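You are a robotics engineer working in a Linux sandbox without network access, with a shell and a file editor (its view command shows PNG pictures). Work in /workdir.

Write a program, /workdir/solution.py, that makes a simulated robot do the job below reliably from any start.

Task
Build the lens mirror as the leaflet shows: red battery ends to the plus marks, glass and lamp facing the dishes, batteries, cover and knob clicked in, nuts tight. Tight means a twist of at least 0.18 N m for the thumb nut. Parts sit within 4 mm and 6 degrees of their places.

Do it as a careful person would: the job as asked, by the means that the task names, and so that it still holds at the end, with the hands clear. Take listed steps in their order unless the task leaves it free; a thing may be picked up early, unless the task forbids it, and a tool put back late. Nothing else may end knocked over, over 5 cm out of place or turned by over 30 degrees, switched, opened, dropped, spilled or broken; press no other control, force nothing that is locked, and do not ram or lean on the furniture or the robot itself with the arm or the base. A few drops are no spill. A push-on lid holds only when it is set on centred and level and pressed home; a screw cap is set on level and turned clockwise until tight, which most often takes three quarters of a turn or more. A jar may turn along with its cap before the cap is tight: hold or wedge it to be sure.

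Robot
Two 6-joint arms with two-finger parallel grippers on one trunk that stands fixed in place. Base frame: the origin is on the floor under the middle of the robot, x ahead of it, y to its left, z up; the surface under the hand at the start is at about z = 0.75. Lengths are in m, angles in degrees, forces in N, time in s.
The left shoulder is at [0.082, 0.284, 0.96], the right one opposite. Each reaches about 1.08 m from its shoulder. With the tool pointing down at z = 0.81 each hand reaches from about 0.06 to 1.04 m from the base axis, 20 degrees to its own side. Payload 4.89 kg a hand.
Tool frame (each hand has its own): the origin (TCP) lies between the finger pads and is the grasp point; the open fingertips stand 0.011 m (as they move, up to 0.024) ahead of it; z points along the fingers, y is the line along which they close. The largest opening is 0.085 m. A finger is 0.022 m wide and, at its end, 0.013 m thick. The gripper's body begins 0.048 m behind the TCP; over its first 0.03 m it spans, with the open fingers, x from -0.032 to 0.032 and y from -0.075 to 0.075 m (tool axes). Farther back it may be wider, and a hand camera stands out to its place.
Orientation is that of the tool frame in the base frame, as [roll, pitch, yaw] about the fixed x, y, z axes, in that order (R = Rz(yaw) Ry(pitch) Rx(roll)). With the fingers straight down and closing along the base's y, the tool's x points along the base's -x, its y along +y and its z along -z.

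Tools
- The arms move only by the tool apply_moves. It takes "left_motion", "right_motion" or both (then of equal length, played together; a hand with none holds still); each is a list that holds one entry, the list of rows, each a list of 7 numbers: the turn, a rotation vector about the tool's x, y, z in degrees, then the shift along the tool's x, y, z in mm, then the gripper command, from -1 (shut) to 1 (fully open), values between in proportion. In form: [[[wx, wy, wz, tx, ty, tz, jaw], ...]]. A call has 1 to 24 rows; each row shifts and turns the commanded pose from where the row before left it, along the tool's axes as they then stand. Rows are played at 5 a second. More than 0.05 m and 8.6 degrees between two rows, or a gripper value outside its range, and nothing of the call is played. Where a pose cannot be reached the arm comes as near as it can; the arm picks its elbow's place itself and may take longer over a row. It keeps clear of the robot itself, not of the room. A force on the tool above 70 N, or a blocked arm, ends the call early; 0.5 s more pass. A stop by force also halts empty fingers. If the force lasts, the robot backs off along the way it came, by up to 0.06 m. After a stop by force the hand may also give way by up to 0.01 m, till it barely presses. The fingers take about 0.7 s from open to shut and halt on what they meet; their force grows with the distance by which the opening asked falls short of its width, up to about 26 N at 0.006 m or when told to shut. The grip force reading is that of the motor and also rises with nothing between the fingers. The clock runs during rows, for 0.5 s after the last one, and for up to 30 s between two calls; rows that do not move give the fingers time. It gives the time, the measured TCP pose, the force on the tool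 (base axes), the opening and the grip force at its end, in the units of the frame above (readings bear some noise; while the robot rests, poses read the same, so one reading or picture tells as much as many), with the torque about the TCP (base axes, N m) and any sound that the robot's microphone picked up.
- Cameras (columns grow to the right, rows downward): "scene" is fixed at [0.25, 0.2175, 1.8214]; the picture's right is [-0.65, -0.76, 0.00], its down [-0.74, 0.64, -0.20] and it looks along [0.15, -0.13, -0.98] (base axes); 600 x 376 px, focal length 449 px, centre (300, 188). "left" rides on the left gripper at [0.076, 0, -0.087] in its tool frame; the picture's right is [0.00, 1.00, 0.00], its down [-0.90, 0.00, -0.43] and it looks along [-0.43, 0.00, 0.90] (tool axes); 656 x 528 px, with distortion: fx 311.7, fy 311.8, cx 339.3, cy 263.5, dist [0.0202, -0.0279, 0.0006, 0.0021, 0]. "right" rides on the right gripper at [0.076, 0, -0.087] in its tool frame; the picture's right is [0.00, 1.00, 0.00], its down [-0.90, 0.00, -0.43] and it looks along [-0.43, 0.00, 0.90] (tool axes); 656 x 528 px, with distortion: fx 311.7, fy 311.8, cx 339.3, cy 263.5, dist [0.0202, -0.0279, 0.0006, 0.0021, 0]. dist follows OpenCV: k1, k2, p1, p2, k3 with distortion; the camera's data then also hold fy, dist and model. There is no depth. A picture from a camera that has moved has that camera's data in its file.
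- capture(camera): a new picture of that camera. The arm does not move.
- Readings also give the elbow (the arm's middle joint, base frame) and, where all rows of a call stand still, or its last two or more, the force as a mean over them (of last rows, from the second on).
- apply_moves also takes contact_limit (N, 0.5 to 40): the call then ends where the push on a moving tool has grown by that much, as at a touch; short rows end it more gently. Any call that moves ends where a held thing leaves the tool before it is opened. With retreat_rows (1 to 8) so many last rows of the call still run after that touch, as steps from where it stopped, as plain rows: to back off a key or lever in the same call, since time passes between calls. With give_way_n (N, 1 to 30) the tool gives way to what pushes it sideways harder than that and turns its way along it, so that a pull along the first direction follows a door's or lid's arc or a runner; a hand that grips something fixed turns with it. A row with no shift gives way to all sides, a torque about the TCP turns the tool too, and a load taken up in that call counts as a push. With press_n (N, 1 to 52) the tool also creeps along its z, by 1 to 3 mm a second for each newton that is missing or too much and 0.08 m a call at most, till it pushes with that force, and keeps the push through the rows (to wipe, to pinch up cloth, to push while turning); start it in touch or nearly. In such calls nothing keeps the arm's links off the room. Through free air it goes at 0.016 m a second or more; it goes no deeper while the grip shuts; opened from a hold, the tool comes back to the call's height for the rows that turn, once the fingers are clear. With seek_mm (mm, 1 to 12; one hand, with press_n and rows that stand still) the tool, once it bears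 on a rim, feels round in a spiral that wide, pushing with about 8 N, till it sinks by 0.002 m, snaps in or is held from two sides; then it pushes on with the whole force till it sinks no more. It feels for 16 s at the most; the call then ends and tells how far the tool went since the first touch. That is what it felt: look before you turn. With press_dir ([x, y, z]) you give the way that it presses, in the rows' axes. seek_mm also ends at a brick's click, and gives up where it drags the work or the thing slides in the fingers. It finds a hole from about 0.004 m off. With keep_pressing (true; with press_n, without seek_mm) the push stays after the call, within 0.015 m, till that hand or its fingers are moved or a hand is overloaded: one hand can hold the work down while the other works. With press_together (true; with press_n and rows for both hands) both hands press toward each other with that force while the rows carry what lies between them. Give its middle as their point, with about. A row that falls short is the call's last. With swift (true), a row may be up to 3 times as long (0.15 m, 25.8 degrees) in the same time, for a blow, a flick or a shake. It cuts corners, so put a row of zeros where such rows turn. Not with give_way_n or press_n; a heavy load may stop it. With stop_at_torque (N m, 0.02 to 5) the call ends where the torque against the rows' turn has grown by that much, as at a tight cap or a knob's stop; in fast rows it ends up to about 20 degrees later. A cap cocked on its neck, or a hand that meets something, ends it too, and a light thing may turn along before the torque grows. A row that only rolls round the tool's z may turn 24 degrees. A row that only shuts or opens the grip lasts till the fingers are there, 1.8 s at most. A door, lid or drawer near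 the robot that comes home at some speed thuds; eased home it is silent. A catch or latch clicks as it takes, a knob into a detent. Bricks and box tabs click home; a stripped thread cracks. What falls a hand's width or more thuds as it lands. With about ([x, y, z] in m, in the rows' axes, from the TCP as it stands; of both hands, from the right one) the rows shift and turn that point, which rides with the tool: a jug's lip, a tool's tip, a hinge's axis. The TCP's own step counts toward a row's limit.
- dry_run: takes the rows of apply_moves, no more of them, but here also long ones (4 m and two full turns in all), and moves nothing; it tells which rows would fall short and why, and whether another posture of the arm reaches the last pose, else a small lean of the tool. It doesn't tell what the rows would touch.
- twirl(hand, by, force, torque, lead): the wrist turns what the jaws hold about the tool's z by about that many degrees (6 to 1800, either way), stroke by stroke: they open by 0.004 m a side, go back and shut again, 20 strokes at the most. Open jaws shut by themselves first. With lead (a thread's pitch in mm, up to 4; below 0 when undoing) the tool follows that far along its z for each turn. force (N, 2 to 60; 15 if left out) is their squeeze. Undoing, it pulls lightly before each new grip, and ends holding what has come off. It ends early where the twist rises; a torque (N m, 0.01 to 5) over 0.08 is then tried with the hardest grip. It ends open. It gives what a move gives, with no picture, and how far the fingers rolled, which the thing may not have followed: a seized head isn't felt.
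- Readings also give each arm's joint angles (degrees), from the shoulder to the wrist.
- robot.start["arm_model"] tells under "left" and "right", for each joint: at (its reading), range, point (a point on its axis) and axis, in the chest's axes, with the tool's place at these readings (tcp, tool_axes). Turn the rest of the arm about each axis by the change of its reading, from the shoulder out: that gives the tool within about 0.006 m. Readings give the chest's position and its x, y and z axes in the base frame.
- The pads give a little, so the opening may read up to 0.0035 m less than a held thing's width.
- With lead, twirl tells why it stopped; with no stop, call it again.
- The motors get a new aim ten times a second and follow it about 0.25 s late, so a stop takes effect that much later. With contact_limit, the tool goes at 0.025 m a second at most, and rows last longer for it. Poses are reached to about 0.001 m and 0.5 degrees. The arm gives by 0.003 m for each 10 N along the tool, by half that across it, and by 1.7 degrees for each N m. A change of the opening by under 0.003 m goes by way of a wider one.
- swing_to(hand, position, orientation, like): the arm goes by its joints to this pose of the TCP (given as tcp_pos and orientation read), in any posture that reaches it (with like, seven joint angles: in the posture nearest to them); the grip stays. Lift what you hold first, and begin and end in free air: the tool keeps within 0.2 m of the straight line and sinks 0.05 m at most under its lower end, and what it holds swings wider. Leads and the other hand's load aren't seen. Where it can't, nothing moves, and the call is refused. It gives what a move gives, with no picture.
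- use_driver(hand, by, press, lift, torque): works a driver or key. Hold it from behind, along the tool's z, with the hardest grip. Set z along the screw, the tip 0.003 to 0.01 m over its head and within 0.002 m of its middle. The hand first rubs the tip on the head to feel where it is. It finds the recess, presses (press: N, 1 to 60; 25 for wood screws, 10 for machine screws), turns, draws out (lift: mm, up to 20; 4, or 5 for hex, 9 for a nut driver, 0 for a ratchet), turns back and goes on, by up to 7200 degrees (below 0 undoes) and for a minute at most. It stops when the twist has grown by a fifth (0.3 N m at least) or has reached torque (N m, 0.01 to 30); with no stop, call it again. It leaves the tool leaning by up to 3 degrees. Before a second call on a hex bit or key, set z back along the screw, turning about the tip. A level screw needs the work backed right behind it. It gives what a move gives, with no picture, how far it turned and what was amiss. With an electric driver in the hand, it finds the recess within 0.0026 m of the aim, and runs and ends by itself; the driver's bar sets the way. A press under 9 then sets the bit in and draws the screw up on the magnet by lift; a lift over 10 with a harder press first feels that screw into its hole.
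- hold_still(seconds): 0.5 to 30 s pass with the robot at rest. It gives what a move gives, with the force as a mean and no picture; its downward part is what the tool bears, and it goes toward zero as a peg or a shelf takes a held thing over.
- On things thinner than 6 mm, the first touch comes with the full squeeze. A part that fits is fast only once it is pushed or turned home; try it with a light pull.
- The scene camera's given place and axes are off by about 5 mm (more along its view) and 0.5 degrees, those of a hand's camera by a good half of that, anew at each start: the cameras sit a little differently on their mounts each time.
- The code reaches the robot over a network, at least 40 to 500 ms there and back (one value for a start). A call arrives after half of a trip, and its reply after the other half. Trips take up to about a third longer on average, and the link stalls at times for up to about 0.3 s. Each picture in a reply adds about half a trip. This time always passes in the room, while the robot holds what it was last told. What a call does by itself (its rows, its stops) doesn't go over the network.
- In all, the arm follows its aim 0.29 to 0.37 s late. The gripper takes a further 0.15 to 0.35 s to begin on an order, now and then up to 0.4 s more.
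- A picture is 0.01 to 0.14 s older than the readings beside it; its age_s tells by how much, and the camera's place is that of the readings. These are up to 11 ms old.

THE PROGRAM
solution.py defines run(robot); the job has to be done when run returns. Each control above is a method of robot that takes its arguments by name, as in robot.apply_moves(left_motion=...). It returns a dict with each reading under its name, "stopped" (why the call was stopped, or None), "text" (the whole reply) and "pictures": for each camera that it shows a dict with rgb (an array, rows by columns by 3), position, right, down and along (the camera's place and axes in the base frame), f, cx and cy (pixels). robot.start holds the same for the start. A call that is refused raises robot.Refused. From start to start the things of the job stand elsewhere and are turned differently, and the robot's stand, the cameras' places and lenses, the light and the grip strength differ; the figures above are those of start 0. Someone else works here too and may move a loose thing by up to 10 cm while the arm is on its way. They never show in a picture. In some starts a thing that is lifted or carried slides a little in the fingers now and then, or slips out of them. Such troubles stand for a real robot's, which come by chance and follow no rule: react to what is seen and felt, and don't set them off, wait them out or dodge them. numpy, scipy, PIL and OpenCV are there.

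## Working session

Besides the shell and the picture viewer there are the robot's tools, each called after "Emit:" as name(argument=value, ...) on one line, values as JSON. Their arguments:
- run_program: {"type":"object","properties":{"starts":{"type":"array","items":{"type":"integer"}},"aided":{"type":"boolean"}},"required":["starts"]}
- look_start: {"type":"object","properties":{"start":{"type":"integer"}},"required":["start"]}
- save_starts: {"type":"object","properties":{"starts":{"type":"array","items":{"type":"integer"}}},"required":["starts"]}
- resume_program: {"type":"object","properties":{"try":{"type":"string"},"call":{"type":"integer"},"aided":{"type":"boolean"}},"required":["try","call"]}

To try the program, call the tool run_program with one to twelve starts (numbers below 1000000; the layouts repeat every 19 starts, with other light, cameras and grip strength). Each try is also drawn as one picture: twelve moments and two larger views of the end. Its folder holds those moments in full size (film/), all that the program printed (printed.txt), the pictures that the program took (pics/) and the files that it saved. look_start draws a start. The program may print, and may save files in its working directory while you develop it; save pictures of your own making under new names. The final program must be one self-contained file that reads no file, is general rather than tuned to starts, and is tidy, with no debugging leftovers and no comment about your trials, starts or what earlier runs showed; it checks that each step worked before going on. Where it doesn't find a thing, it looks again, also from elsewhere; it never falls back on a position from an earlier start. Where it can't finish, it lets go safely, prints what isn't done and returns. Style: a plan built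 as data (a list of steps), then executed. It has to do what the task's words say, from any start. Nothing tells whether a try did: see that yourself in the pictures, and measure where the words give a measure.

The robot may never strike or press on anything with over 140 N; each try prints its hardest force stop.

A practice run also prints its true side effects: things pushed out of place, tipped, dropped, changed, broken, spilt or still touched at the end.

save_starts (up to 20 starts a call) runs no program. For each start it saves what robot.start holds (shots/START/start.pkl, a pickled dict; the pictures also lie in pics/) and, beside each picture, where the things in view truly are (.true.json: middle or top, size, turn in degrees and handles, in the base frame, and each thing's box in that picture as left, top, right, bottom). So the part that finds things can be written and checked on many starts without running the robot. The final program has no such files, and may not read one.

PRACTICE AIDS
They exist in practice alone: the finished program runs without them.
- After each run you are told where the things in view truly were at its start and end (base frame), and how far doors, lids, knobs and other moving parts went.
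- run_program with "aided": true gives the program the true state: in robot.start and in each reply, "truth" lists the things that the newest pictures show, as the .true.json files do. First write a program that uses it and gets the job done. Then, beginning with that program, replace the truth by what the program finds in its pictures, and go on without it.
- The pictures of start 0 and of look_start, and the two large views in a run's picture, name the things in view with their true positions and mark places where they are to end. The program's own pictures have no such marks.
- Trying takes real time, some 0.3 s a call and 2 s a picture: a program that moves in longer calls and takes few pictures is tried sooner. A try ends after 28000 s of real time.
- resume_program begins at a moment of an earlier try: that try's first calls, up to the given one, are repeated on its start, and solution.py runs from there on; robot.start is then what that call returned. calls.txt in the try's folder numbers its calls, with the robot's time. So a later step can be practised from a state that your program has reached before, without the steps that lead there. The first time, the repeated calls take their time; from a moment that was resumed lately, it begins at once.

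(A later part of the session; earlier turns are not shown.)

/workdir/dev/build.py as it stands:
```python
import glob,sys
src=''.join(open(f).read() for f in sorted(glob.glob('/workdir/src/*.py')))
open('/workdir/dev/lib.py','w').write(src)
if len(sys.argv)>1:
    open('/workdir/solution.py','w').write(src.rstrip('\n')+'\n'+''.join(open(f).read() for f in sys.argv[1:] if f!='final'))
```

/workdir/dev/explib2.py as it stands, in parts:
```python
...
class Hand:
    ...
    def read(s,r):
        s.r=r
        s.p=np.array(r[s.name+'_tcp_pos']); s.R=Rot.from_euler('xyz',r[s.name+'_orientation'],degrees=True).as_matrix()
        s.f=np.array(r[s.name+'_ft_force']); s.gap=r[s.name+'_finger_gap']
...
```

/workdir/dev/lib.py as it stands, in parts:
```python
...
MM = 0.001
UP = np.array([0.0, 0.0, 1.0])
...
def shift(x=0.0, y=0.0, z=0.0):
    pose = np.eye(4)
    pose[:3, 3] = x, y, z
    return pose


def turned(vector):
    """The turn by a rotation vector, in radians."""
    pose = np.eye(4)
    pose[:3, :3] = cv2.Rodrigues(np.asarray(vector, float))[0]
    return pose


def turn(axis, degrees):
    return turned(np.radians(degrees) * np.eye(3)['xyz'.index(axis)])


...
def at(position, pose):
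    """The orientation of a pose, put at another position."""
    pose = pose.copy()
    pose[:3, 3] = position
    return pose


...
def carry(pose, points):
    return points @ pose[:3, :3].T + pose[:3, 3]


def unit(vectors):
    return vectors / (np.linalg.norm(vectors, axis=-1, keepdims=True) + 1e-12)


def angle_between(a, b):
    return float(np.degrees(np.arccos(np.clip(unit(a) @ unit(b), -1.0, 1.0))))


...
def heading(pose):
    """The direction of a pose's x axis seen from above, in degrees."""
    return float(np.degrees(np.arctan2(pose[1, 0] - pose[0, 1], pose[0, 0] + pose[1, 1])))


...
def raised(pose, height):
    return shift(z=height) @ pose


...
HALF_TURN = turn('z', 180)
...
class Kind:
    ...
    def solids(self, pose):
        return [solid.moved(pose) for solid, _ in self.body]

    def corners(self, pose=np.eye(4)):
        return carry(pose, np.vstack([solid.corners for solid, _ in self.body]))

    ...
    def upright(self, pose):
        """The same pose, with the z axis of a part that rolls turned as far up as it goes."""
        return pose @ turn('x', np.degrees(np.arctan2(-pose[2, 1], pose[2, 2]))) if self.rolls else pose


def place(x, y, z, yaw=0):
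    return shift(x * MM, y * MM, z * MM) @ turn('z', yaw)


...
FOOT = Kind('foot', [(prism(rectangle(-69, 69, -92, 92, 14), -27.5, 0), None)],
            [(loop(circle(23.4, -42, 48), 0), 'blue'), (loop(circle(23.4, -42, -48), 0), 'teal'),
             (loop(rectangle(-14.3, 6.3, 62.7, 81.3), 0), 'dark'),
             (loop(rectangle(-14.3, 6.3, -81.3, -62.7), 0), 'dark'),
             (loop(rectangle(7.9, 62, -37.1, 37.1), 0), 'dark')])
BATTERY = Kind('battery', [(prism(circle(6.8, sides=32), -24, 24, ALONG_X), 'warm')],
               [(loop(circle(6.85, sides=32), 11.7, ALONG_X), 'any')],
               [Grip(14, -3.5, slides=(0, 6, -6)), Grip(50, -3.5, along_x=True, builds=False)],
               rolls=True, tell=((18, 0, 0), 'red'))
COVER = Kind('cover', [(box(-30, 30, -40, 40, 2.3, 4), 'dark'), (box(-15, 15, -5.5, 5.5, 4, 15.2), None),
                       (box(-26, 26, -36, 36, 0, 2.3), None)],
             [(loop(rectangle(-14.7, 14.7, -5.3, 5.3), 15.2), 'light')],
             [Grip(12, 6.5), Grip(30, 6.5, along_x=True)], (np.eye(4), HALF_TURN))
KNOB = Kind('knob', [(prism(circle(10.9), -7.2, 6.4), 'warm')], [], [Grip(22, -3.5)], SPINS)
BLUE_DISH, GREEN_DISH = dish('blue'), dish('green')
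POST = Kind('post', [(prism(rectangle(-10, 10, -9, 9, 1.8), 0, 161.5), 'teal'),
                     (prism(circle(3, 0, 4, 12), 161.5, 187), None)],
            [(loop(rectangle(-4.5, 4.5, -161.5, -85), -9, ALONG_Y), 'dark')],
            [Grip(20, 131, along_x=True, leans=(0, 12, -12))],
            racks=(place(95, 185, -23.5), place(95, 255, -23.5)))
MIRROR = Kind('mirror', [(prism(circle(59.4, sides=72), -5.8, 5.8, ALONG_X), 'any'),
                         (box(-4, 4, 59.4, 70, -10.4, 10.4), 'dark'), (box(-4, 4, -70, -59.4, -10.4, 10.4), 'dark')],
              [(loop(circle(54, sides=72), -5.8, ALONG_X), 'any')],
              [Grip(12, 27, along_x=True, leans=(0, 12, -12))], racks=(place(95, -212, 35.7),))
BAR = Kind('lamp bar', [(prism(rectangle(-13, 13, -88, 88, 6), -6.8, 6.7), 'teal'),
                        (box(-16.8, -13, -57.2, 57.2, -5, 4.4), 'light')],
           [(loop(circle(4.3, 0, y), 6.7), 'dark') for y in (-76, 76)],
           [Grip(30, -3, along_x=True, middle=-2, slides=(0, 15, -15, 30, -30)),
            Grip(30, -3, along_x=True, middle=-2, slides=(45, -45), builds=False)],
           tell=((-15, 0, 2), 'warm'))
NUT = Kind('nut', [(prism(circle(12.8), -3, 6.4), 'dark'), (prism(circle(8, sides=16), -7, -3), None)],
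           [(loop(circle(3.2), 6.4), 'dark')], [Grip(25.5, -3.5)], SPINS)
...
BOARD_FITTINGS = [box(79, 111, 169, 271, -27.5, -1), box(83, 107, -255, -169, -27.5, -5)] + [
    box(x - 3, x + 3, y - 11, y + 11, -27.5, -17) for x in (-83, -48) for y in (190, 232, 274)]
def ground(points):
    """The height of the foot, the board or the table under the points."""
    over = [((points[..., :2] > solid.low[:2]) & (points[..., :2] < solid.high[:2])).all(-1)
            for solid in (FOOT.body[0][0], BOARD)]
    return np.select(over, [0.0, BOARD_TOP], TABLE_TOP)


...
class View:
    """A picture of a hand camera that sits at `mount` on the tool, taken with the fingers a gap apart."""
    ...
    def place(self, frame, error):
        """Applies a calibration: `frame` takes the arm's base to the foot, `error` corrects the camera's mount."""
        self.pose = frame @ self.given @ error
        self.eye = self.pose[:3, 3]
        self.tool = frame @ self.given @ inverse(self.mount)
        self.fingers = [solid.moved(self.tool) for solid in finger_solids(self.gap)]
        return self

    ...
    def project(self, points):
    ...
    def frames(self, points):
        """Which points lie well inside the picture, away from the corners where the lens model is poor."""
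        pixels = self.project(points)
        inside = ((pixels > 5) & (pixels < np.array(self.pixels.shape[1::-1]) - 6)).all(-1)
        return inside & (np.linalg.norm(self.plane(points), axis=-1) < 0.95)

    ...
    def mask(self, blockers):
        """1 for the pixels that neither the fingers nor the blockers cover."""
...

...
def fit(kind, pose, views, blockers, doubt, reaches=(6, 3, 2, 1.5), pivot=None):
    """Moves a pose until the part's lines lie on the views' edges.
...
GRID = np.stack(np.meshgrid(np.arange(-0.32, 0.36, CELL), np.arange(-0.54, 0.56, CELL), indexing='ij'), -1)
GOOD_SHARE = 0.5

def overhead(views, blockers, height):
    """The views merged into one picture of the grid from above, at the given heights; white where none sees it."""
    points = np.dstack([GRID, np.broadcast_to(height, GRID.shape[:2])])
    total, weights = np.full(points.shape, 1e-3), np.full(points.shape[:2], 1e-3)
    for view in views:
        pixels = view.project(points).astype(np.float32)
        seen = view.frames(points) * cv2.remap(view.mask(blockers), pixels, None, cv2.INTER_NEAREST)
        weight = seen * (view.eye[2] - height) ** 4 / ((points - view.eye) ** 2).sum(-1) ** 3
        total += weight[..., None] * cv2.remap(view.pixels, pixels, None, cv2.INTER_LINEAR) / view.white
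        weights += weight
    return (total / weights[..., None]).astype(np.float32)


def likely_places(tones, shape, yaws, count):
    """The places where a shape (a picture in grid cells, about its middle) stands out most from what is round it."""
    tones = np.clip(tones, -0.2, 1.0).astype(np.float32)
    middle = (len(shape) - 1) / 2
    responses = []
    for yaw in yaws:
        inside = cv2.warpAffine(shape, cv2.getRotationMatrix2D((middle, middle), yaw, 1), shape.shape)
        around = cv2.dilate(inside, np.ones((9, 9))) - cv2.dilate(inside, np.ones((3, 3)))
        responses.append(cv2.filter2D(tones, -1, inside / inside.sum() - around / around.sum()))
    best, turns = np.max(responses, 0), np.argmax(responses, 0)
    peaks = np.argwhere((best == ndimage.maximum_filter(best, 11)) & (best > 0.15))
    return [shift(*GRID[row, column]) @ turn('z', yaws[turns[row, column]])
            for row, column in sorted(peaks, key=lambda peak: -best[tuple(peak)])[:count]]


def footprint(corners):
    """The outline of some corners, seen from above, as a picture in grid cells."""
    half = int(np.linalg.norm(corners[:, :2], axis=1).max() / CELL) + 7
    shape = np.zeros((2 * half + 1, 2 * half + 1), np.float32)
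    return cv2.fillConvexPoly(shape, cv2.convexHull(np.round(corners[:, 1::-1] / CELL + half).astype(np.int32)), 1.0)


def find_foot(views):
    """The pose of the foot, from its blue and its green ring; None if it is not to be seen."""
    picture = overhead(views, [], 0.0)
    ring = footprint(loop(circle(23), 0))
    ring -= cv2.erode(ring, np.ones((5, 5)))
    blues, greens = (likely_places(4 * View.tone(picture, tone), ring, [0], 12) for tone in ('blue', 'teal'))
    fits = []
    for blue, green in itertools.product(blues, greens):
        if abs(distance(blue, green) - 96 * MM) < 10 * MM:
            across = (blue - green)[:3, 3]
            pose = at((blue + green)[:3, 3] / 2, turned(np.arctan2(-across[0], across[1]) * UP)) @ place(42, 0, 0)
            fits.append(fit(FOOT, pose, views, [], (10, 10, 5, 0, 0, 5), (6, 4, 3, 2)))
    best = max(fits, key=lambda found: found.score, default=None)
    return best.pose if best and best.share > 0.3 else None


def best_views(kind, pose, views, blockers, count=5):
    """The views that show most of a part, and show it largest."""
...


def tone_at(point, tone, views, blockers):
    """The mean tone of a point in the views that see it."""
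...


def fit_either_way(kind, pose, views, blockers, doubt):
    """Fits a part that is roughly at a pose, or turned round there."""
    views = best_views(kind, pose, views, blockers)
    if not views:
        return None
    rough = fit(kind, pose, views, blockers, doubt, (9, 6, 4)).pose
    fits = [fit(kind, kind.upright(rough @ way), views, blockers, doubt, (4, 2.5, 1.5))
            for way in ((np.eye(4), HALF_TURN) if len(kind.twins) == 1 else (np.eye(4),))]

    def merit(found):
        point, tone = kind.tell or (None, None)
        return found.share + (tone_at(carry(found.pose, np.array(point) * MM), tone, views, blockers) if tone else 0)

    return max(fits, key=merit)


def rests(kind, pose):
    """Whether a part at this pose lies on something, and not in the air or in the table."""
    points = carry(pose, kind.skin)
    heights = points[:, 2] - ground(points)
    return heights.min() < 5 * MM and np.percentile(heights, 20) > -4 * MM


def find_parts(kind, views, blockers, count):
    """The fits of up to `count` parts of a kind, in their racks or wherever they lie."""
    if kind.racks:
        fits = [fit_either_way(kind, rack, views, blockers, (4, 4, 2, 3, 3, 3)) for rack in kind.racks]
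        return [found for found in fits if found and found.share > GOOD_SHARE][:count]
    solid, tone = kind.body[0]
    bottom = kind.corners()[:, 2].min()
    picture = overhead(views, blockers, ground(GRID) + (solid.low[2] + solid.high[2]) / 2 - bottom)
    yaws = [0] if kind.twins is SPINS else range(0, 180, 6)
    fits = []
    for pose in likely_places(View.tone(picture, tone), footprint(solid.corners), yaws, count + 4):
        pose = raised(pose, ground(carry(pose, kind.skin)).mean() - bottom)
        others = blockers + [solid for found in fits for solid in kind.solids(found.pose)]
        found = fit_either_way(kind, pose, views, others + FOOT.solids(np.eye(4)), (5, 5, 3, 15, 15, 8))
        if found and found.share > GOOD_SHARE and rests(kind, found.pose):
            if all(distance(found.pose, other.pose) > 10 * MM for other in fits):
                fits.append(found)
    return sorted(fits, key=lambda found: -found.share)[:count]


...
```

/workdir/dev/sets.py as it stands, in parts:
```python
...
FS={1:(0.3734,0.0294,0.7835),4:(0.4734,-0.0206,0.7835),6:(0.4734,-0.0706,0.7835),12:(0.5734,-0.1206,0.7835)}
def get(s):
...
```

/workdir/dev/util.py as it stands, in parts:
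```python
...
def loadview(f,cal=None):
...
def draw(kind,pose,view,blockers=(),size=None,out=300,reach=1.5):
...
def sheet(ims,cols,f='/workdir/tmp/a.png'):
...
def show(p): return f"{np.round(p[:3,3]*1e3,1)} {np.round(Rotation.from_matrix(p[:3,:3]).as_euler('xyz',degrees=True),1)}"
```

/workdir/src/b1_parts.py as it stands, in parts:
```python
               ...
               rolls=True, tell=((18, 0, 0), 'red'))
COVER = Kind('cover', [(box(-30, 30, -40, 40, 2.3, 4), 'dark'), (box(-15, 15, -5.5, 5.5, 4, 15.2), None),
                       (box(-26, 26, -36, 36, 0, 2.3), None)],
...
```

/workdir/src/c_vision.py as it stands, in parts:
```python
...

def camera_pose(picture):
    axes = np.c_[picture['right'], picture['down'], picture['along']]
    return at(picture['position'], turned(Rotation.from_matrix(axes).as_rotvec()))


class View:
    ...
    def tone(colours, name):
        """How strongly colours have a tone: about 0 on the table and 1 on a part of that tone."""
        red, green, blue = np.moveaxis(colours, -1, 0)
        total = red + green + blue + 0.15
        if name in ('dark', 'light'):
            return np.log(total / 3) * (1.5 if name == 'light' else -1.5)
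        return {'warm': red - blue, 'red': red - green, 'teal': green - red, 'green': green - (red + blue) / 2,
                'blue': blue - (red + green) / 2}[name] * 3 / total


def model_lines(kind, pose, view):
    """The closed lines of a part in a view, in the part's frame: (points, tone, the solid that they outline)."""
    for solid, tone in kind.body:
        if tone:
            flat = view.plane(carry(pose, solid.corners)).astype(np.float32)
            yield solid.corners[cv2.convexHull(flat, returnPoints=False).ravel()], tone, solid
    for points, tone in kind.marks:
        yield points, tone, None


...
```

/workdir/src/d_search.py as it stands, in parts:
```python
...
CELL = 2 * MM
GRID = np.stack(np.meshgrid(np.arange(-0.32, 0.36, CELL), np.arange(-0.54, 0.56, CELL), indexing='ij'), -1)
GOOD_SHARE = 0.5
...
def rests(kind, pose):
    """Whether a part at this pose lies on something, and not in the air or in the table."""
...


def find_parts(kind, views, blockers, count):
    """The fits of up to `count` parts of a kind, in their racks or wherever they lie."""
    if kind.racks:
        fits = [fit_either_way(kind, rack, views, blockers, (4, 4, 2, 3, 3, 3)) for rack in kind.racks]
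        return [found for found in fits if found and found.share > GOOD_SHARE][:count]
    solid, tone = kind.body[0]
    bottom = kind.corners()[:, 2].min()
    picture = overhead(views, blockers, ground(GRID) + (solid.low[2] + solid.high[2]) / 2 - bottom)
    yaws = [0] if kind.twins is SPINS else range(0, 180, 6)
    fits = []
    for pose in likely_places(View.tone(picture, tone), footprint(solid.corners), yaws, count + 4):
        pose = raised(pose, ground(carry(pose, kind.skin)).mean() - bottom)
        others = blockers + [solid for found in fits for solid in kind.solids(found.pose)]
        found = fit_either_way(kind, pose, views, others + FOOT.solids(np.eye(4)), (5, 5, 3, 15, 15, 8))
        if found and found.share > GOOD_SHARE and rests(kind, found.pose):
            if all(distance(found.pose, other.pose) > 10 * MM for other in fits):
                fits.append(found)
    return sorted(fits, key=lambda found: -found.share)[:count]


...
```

View /workdir/tmp/a.png

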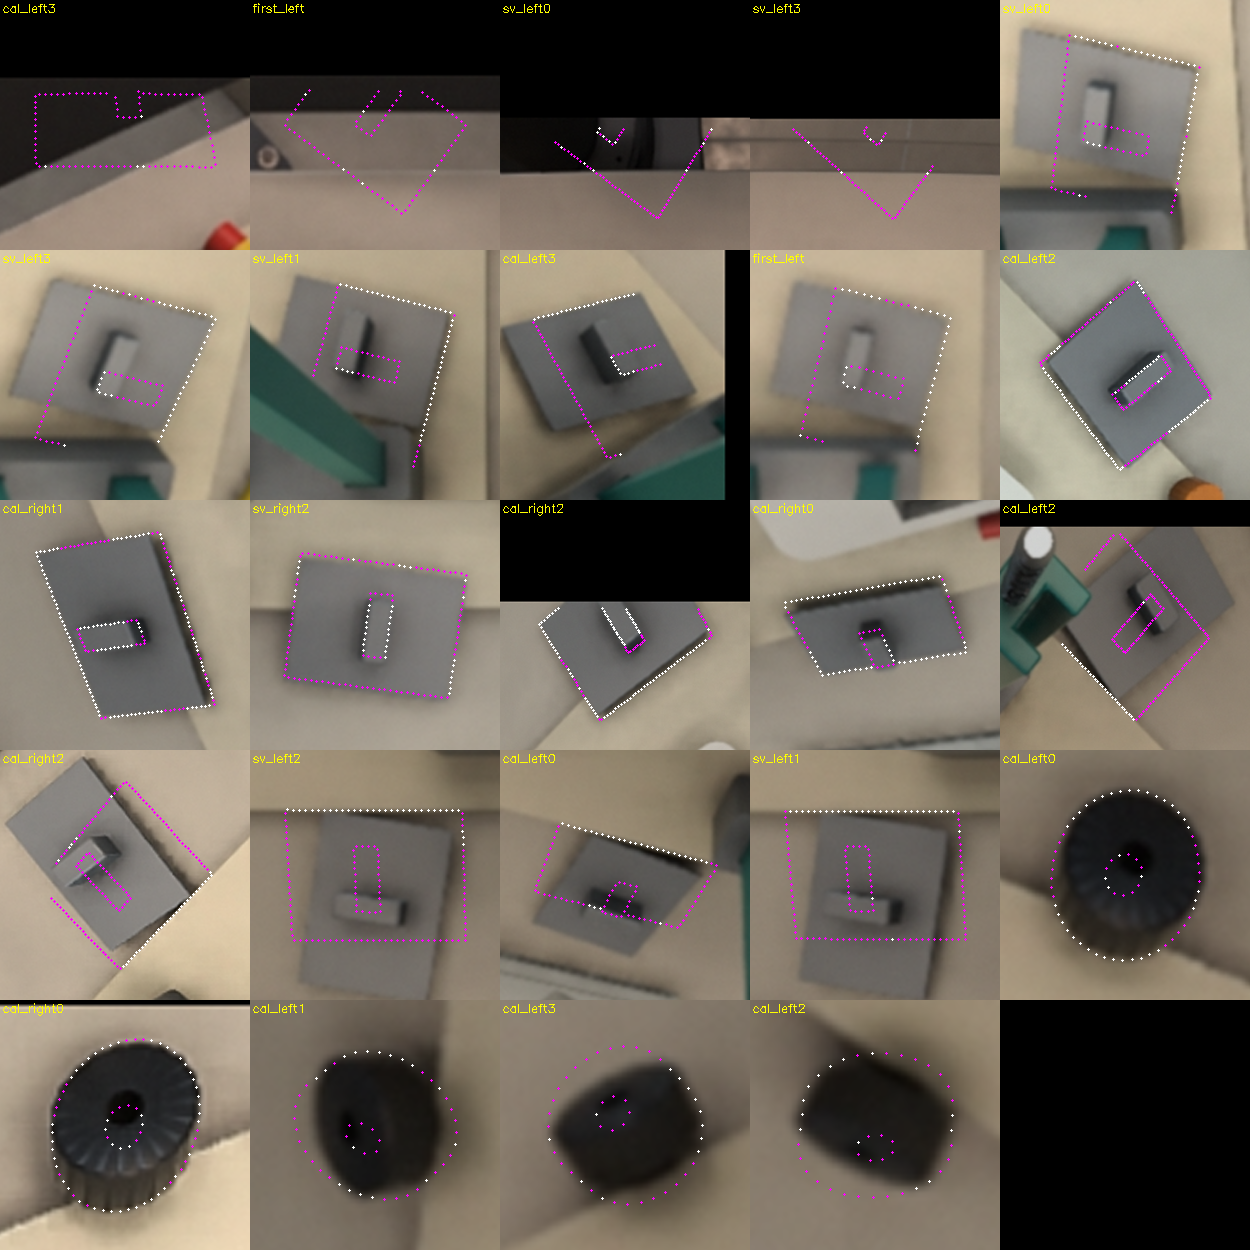

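```bash
cd /workdir && python - <<'E'
p='/workdir/src/d_search.py'
s=open(p).read()
i=s.index('def overhead'); j=s.index('def footprint')
s=s[:i]+'''def overhead(views, blockers, height):
    """The views merged into one picture of the grid from above, at the given heights; gaps are filled from beside."""
    points = np.dstack([GRID, np.broadcast_to(height, GRID.shape[:2])])
    total, weights = np.zeros(points.shape), np.zeros(points.shape[:2])
    for view in views:
        pixels = view.project(points).astype(np.float32)
        seen = view.frames(points) * cv2.remap(view.mask(blockers), pixels, None, cv2.INTER_NEAREST)
        weight = seen * (view.eye[2] - height) ** 4 / ((points - view.eye) ** 2).sum(-1) ** 3
        total += weight[..., None] * cv2.remap(view.pixels, pixels, None, cv2.INTER_LINEAR) / view.white
        weights += weight
    nearest = ndimage.distance_transform_edt(weights == 0, return_distances=False, return_indices=True)
    return (total / (weights[..., None] + 1e-12))[tuple(nearest)].astype(np.float32)


def likely_places(tones, shape, yaws, count):
    """The places where a shape (a picture in grid cells, about its middle) stands out on all its four sides."""
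    middle = (len(shape) - 1) / 2
    rim = shape - cv2.erode(shape, np.ones((9, 9)))
    around = cv2.dilate(shape, np.ones((9, 9))) - cv2.dilate(shape, np.ones((3, 3)))
    rows, columns = (np.indices(shape.shape) - middle) / np.ptp(np.argwhere(shape), axis=0)[:, None, None]
    sides = rows > abs(columns), -rows > abs(columns), columns > abs(rows), -columns > abs(rows)
    kernels = [(rim * side / (rim * side).sum() - around * side / (around * side).sum()) for side in sides]
    responses = []
    for yaw in yaws:
        spin = cv2.getRotationMatrix2D((middle, middle), yaw, 1)
        contrasts = [cv2.filter2D(tones, -1, cv2.warpAffine(kernel, spin, shape.shape)) for kernel in kernels]
        responses.append(np.mean(np.tanh(np.array(contrasts) / 0.3) + 0.2 * np.tanh(contrasts), 0))
    best, turns = np.max(responses, 0), np.argmax(responses, 0)
    peaks = np.argwhere((best == ndimage.maximum_filter(best, 11)) & (best > 0.3))
    return [shift(*GRID[row, column]) @ turn('z', yaws[turns[row, column]])
            for row, column in sorted(peaks, key=lambda peak: -best[tuple(peak)])[:count]]


'''+s[j:]
i=s.index('def fit_either_way'); j=s.index('def rests')
s=s[:i]+'''def fit_either_way(kind, guesses, views, blockers, doubt):
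    """Fits a part that is roughly at one of some poses, or turned round there."""
    views = best_views(kind, guesses[0], views, blockers)
    if not views:
        return None
    rough = max((fit(kind, guess, views, blockers, doubt, (8, 5, 4, 3)) for guess in guesses), key=lambda found: found.share)
    if rough.share < 0.4 * GOOD_SHARE:
        return None
    fits = [fit(kind, kind.upright(rough.pose @ way), views, blockers, doubt, (4, 2.5, 1.5))
            for way in ((np.eye(4), HALF_TURN) if len(kind.twins) == 1 else (np.eye(4),))]

    def merit(found):
        point, tone = kind.tell or (None, None)
        return found.share + (tone_at(carry(found.pose, np.array(point) * MM), tone, views, blockers) if tone else 0)

    return max(fits, key=merit)


def ways_to_lie(kind, spot):
    """The poses in which a part may lie at a spot: level, or tipped over the edge of the board or the foot."""
    points = carry(spot, kind.skin)
    heights = ground(points)
    tips = [np.eye(4)]
    if np.ptp(heights):
        downhill = unit(((heights.mean() - heights) @ (points - points.mean(0))) * (1, 1, 0))
        slope = np.arctan2(np.ptp(heights), np.ptp(points @ downhill))
        tips += [turned(np.cross(UP, downhill) * min(slope * gain, 0.7)) for gain in (1.3, 2.5)]
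    poses = [at(spot[:3, 3], tip @ spot) for tip in tips]
    return [raised(pose, np.percentile(heights - carry(pose, kind.skin)[:, 2], 97)) for pose in poses]


'''+s[j:]
s=s.replace("fit_either_way(kind, rack, views","fit_either_way(kind, [rack], views")
s=s.replace('''    for pose in likely_places(View.tone(picture, tone), footprint(solid.corners), yaws, count + 4):
        pose = raised(pose, ground(carry(pose, kind.skin)).mean() - bottom)
''','''    for spot in likely_places(View.tone(picture, tone), footprint(solid.corners), yaws, count + 5):
''').replace("fit_either_way(kind, pose, views, others + FOOT","fit_either_way(kind, ways_to_lie(kind, spot), views, others + FOOT")
s=s.replace("likely_places(4 * View.tone(picture, tone), ring","likely_places(3 * View.tone(picture, tone), ring")
open(p,'w').write(s)
E
cd dev && python build.py && cat > t_find.py <<'E'
from sets import *
import lib
NAMES={'battery':'battery','cover':'battery cover','knob':'dimmer knob','blue dish':'lens dish','green dish':'lens dish','post':'grooved post','mirror':'round mirror','lamp bar':'lamp bar','nut':'thumb nut'}
orig=lib.fit_either_way; allf=[]
def spy(*a):
    f=orig(*a); allf.append(f); return f
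lib.fit_either_way=spy
for s in map(int,sys.argv[1:]):
    F=FS[s]; d=f'/workdir/runs/007_start{s}/'
    foot=find_foot([loadview(d+f'first_{k}.pkl').place(shift(-0.45,0,-0.783),np.eye(4)) for k in('left','right')]); print('start',s,show(foot))
    V,truth=get(s); blockers=list(BOARD_FITTINGS)
    for kind,n in((POST,2),(MIRROR,1),(BAR,1),(BLUE_DISH,1),(GREEN_DISH,1),(BATTERY,3),(KNOB,1),(NUT,2),(COVER,1)):
        t0=time.time(); allf.clear(); fits=find_parts(kind,V,blockers,n); out=[]
        for f in fits:
            blockers+=kind.solids(f.pose); c=kind.corners(); p=carry(f.pose,(c.min(0)+c.max(0))/2)+F
            t=min((t for t in truth if t['name']==NAMES[kind.name]),key=lambda t:np.linalg.norm(p-t['centre']))
            out.append(f"{np.linalg.norm(p-t['centre'])*1e3:.1f} sh {f.share:.2f} t{angle_between(f.pose[:3,2],UP):.0f}/{t['tilt']}")
        print(f'  {kind.name} {len(fits)}/{n} {time.time()-t0:.0f}s',' | '.join(out),[round(float(f.share),2) if f else 0 for f in allf])
E
(OMP_NUM_THREADS=1 python t_find.py 1 4 > ../tmp/oa & OMP_NUM_THREADS=1 python t_find.py 6 12 > ../tmp/ob; wait; cat ../tmp/oa ../tmp/ob | grep -v -e post -e mirror)
```

```text
start 1 [-72.2  29.2   2. ] [0.  0.  0.3]
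  lamp bar 1/1 9s 1.5 sh 0.91 t13/14 [0.91, 0, 0, 0.21, 0, 0]
  blue dish 1/1 3s 0.8 sh 0.86 t20/20 [0.86, 0, 0, 0, 0.21, 0]
  green dish 1/1 3s 1.3 sh 0.70 t0/0 [0.7, 0.24, 0, 0.29, 0.26, 0]
  battery 3/3 7s 0.4 sh 0.96 t0/87 | 1.0 sh 0.95 t1/58 | 1.2 sh 0.95 t0/33 [0.95, 0.96, 0.95, 0.21, 0, 0, 0, 0]
  knob 1/1 3s 1.0 sh 0.78 t4/0 [0.78, 0.21, 0.44, 0.4, 0, 0.28]
  nut 2/2 4s 0.7 sh 1.00 t3/0 | 1.0 sh 0.97 t1/0 [1.0, 0.97, 0.39, 0, 0, 0.37, 0.83]
  cover 0/1 6s  [0.25, 0, 0.38, 0.28, 0.28, 0.26]
start 4 [ 22.6 -23.5  -3.2] [-0.   0.  -0.1]
  lamp bar 1/1 8s 1.0 sh 0.83 t1/0 [0.83, 0, 0.56, 0, 0, 0]
  blue dish 1/1 3s 0.6 sh 0.81 t11/10 [0.81, 0, 0, 0.21, 0, 0]
  green dish 1/1 3s 0.4 sh 0.65 t3/0 [0.65, 0.23, 0.3, 0.21, 0.3, 0]
  battery 3/3 6s 0.6 sh 0.97 t6/0 | 0.7 sh 0.95 t2/0 | 0.4 sh 0.92 t1/0 [0.97, 0.92, 0.95, 0.3, 0, 0, 0, 0.24]
  knob 1/1 2s 1.1 sh 0.76 t4/0 [0.76, 0.33, 0.38, 0.37, 0, 0.26]
  nut 2/2 4s 0.5 sh 0.98 t3/0 | 0.6 sh 0.95 t3/0 [0.95, 0.98, 0.46, 0.29, 0, 0, 0.26]
  cover 1/1 5s 470.6 sh 0.56 t13/0 [0, 0.3, 0.27, 0.56, 0.36, 0.36]
start 6 [ 21.1 -75.6  -2.4] [-0.   0.   0.1]
  lamp bar 1/1 8s 0.6 sh 0.82 t2/0 [0.82, 0, 0, 0, 0.19, 0]
  blue dish 1/1 4s 0.4 sh 0.82 t12/11 [0.82, 0, 0, 0, 0, 0]
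  green dish 1/1 4s 0.7 sh 0.75 t1/0 [0.75, 0.21, 0.22, 0, 0.26, 0]
  battery 3/3 6s 0.9 sh 0.97 t1/0 | 1.3 sh 0.96 t3/0 | 1.2 sh 0.96 t3/0 [0.97, 0.96, 0.96, 0, 0, 0, 0, 0.26]
  knob 1/1 3s 0.6 sh 0.85 t5/0 [0.85, 0.32, 0.37, 0.36, 0.31, 0]
  nut 2/2 4s 0.9 sh 0.99 t3/0 | 0.9 sh 0.99 t3/0 [0.99, 0.99, 0, 0, 0.19, 0, 0.26]
  cover 1/1 6s 497.7 sh 0.66 t5/9 [0.38, 0.66, 0.26, 0.54, 0.96, 0]
start 12 [ 119.4 -119.6   -0.6] [ 0.   0.  -0.2]
  lamp bar 1/1 8s 1.2 sh 0.77 t1/0 [0.77, 0, 0, 0, 0, 0]
  blue dish 1/1 3s 0.7 sh 0.78 t0/0 [0.78, 0, 0, 0, 0, 0]
  green dish 1/1 3s 0.7 sh 0.76 t0/0 [0.76, 0.21, 0, 0.28, 0.3, 0]
  battery 3/3 7s 1.4 sh 0.97 t8/13 | 0.5 sh 0.90 t8/15 | 0.9 sh 0.90 t2/0 [0.9, 0.9, 0.97, 0.3, 0, 0, 0, 0.23]
  knob 1/1 2s 0.9 sh 0.85 t1/0 [0.85, 0.38, 0.44, 0.39, 0.27, 0.36]
  nut 2/2 4s 0.8 sh 1.00 t3/0 | 1.2 sh 0.83 t38/36 [0.83, 1.0, 0.26, 0.4, 0.58, 0.2, 0]
  cover 0/1 6s  [0.34, 0.42, 0.39, 0.28, 0.47, 0.42]
```

```bash
cd /workdir/dev && cat > t_x.py <<'E'
from sets import *
import lib
ims=[]
orig=lib.fit_either_way; allf=[]
def spy(k,g,*a):
    f=orig(k,g,*a); allf.append((g[0],f)); return f
lib.fit_either_way=spy
for s in FS:
    V,truth=get(s); bl=list(BOARD_FITTINGS)+[x for r in POST.racks for x in POST.solids(r)]+MIRROR.solids(MIRROR.racks[0])
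    kind=COVER; t=[t for t in truth if t['name']=='battery cover'][0]; p=np.array(t['centre'])-FS[s]
    f=orig(kind,ways_to_lie(kind,shift(*p)@turn('z',t['yaw']+90)),V,bl+FOOT.solids(np.eye(4)),(5,5,3,15,15,8))
    print(s,t['yaw']+90,t['tilt'],np.round(p*1e3),show(f.pose),f.seen,f.matched)
    ims+=[draw(kind,f.pose,v,bl,out=250) for v in best_views(kind,f.pose,V,bl)]
    allf.clear(); find_parts(kind,V,bl,1)
    for g,f in allf: print('    ',np.round(g[:2,3]*1e3),round(heading(g)),f and (show(f.pose),f.seen,round(f.share,2)))
sheet(ims,5)
E
python t_x.py
```

```text
1 153.0 4 [ 78. 344. -21.] [ 78.4 342.9 -30.1] [  3.5   1.8 153.5] [129 108 108  93  81] [76 71 68 69 54]
     [ 356. -102.] 42 ('[ 356.4 -101.3  -35.9] [ 5.7 -2.6 35.9]', array([120,  76,  45]), np.float64(0.25))
     [328. -84.] 156 None
     [344. -98.] 12 ('[343.3 -98.6 -28. ] [ 2.9 -2.8 12.8]', array([133,  79,  50]), np.float64(0.38))
     [344.  50.] 84 ('[341.7  52.5 -31.9] [ -3.9 -17.7  91.5]', array([78, 43, 55, 47, 34]), np.float64(0.28))
     [304.  50.] 90 ('[302.4  49.3 -31.6] [ 3.5  7.3 87.7]', array([121,  77,  54,  33,  38]), np.float64(0.28))
     [-218.  126.] 90 ('[-215.4  128.7  -32. ] [ 8.5 -0.3 89.8]', array([142, 125, 103,  93,  55]), np.float64(0.26))
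4 166.0 0 [ 33. 244. -19.] [ 32.8 244.2 -27.7] [  0.6   2.  166. ] [123 123 117 109  93] [71 80 52 76 58]
     [-320.  430.] 30 None
     [358. -44.] 90 ('[359.1 -46.1 -39.6] [-2.5  2.7 88.3]', array([70, 72, 66, 22]), np.float64(0.3))
     [358. 108.] 90 ('[359.  107.7 -32.5] [-4.  -1.4 94.2]', array([119,  78,  64,  57]), np.float64(0.27))
     [-320.  -70.] 18 ('[-320.5  -69.3  -34.2] [-12.4   4.1  14.8]', array([57, 51]), np.float64(0.56))
     [-212. -248.] 90 ('[-215.7 -243.2  -35.1] [ 5.3 -0.5 90. ]', array([111,  54]), np.float64(0.36))
     [-212.  244.] 90 ('[-214.6  237.3  -43.6] [-8.7  0.1 90.4]', array([105,  69]), np.float64(0.36))
6 -7.0 9 [149. -86. -20.] [146.1 -85.7 -28.9] [-0.5  3.4 -7.5] [181 176 132 101 121] [ 75 124  37  65  88]
     [ 290. -110.] 168 ('[ 285.  -111.5  -23.8] [  0.5  -6.2 170.4]', array([132,  71,  75,  69]), np.float64(0.38))
     [-318.   84.] 6 ('[-317.9   86.3  -33.4] [-4.5  0.   6. ]', array([49, 41]), np.float64(0.66))
     [-196.  304.] 162 ('[-195.3  301.4  -33.5] [-13.   17.8 156.9]', array([99, 55]), np.float64(0.26))
     [148. -86.] 174 ('[146.1 -85.7 -28.9] [  0.5  -3.4 172.5]', array([181, 176, 132, 121, 101]), np.float64(0.54))
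     [-318.  488.] 156 ('[-321.7  491.4  -32.6] [-21.1  21.4 162.3]', array([27]), np.float64(0.96))
     [-214.  274.] 150 None
12 81.0 2 [182. 137. -23.] [181.8 136.7 -31.6] [ 1.5  0.6 80.4] [125 116 102 123 129] [48 42 58 71 59]
     [ 282. -132.] 6 ('[ 280.5 -128.6  -25.9] [17.2  5.8  5.7]', array([126,  74,  35]), np.float64(0.34))
     [ 284. -156.] 0 ('[ 279.7 -153.7  -25.9] [-19.6   3.8  -9.7]', array([128,  74,  44]), np.float64(0.42))
     [46.  0.] 84 ('[48.2  6.8 -3.2] [ 0.2  0.2 89.9]', array([182, 183, 168, 150, 153]), np.float64(0.39))
     [-276.  320.] 30 ('[-276.   316.6  -33.7] [ -3.8 -17.4  37.3]', array([99]), np.float64(0.28))
     [182. 138.] 84 ('[181.8 136.7 -31.6] [ 1.5  0.5 80.4]', array([116, 125, 102, 129, 123]), np.float64(0.47))
     [32.  0.] 6 ('[31.8  2.5  1. ] [0.7 9.8 0.5]', array([183, 183, 169, 146, 169]), np.float64(0.43))
```

View /workdir/tmp/a.png

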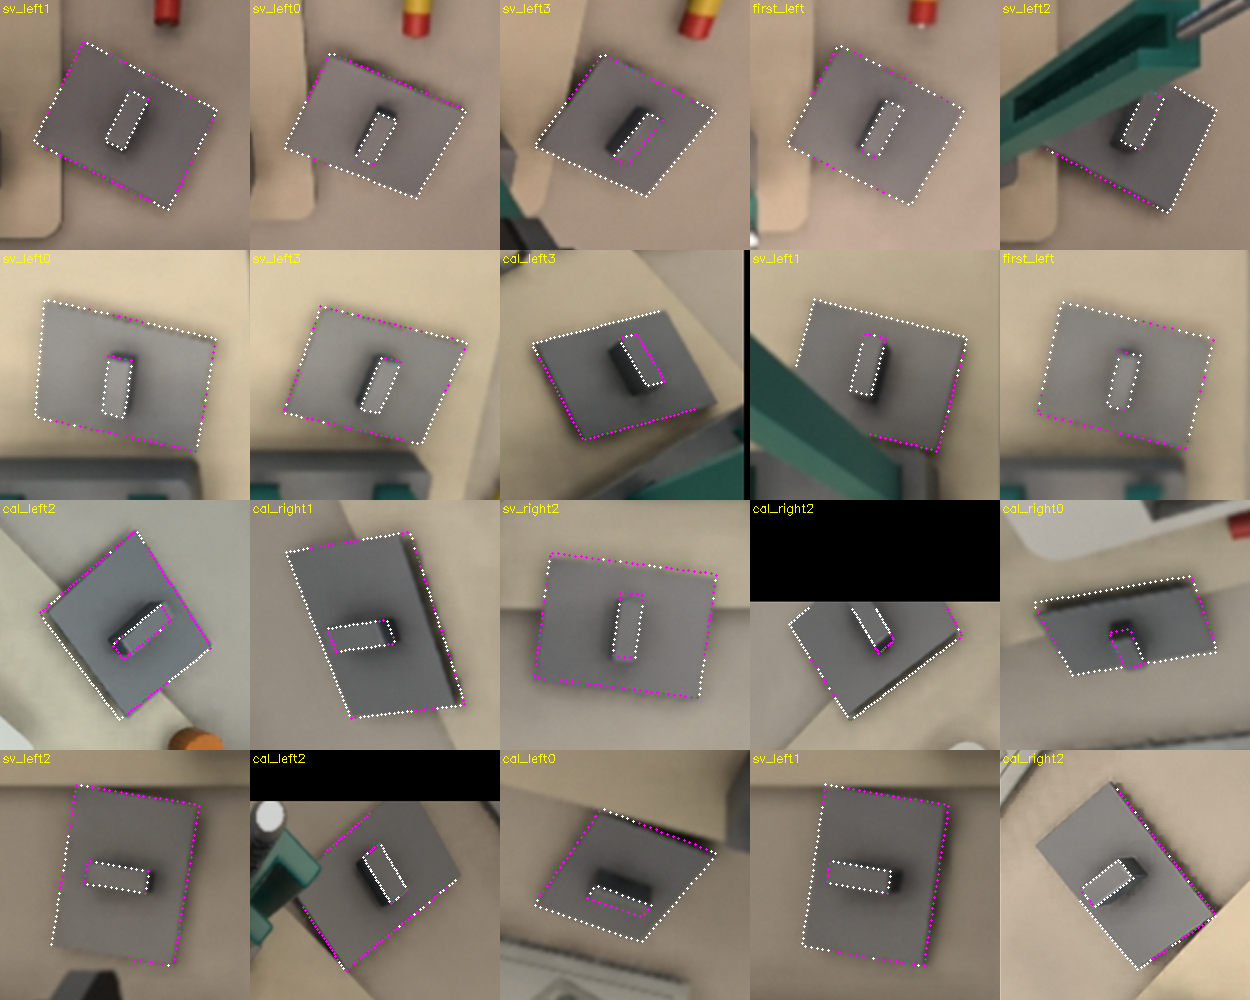

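```bash
cd /workdir && python - <<'E'
p='/workdir/src/c_vision.py'
s=open(p).read()
i=s.index("        if name in ('dark', 'light'):"); j=s.index('def model_lines')
s=s[:i]+'''        on_red, on_green, on_blue, on_light = TONES[name]
        return (on_red * red + on_green * green + on_blue * blue) * 3 / total + on_light * np.log(total / 3)


'''+s[j:]
s=s.replace('''def camera_pose''','''# What each tone makes of a colour's shares of red, green and blue, and of its brightness.
TONES = {'warm': (1, 0, -1, 0), 'red': (1, -1, 0, 0), 'teal': (-1, 1, 0, 0), 'green': (-0.5, 1, -0.5, 0),
         'blue': (-0.5, -0.5, 1, 0), 'grey': (-2, 0, 2, -0.4), 'dark': (0, 0, 0, -1.5), 'light': (0, 0, 0, 1.5)}


def camera_pose''',1)
open(p,'w').write(s)
p='/workdir/src/b1_parts.py'
s=open(p).read()
s=s.replace("2.3, 4), 'dark')","2.3, 4), 'grey')")
open(p,'w').write(s)
p='/workdir/src/d_search.py'
s=open(p).read()
s=s.replace("np.arange(-0.32, 0.36, CELL)","np.arange(-0.22, 0.34, CELL)")
s=s.replace("if found and found.share > GOOD_SHARE and rests(kind, found.pose):","if found and found.share > GOOD_SHARE and np.count_nonzero(found.matched > 10) > 1 and rests(kind, found.pose):")
s=s.replace("return sorted(fits, key=lambda found: -found.share)[:count]","return sorted(fits, key=lambda found: -found.score)[:count]")
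open(p,'w').write(s)
E
cd dev && python build.py && sed -i 's/blockers=list(BOARD_FITTINGS)/blockers=BOARD_FITTINGS+find_leaflets([v for v in V if not v.name.startswith("cal")])/' t_find.py && (OMP_NUM_THREADS=1 python t_find.py 1 4 > ../tmp/oa & OMP_NUM_THREADS=1 python t_find.py 6 12 > ../tmp/ob; wait; cat ../tmp/oa ../tmp/ob | grep -e cover -e nut -e bar); python t_x.py | grep -v '^  '
```

```text
  lamp bar 1/1 7s 1.5 sh 0.91 t13/14 [0.91, 0, 0, 0.21, 0, 0]
  nut 2/2 3s 1.0 sh 0.97 t1/0 | 0.7 sh 1.00 t3/0 [1.0, 0.97, 0, 0, 0, 0.83, 0.46]
  cover 1/1 5s 0.9 sh 0.85 t5/4 [0.34, 0, 0.85, 0.27, 0.42, 0.24]
  lamp bar 1/1 8s 1.0 sh 0.83 t1/0 [0.83, 0, 0.56, 0, 0, 0]
  nut 2/2 4s 0.6 sh 0.95 t3/0 | 0.5 sh 0.98 t3/0 [0.95, 0.98, 0.46, 0, 0, 0.26, 0]
  cover 1/1 4s 1.0 sh 0.87 t2/0 [0.44, 0.87, 0, 0.31, 0, 0.39]
  lamp bar 1/1 6s 0.6 sh 0.82 t2/0 [0.82, 0, 0, 0, 0.19, 0]
  nut 2/2 4s 0.9 sh 0.99 t3/0 | 0.9 sh 0.99 t3/0 [0.99, 0.99, 0, 0.19, 0, 0.26, 0.5]
  cover 1/1 5s 0.8 sh 0.85 t9/9 [0.47, 0, 0.85, 0.27, 0, 0.39]
  lamp bar 1/1 8s 1.2 sh 0.77 t1/0 [0.77, 0, 0, 0, 0, 0]
  nut 2/2 4s 0.8 sh 1.00 t3/0 | 1.2 sh 0.83 t38/36 [0.83, 1.0, 0.26, 0.58, 0.2, 0, 0.38]
  cover 1/1 4s 0.7 sh 0.73 t2/2 [0.42, 0, 0.26, 0.73, 0, 0.46]
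1 153.0 4 [ 78. 344. -21.] [ 78.1 343.1 -29.9] [  3.8   2.4 153.3] [129 109 108  93  80] [111  88  82  86  71]
4 166.0 0 [ 33. 244. -19.] [ 32.8 244.2 -27.6] [  0.6   2.1 165.8] [123 123 117 109  93] [114 113  85  87  88]
6 -7.0 9 [149. -86. -20.] [148.  -85.9 -28.1] [-1.   9.4 -7.5] [178 169 132  96 112] [147 152 120  62 107]
12 81.0 2 [182. 137. -23.] [181.8 136.8 -31.5] [ 1.5  1.1 80.1] [125 116 102 123 129] [100  89  62 101  85]
```

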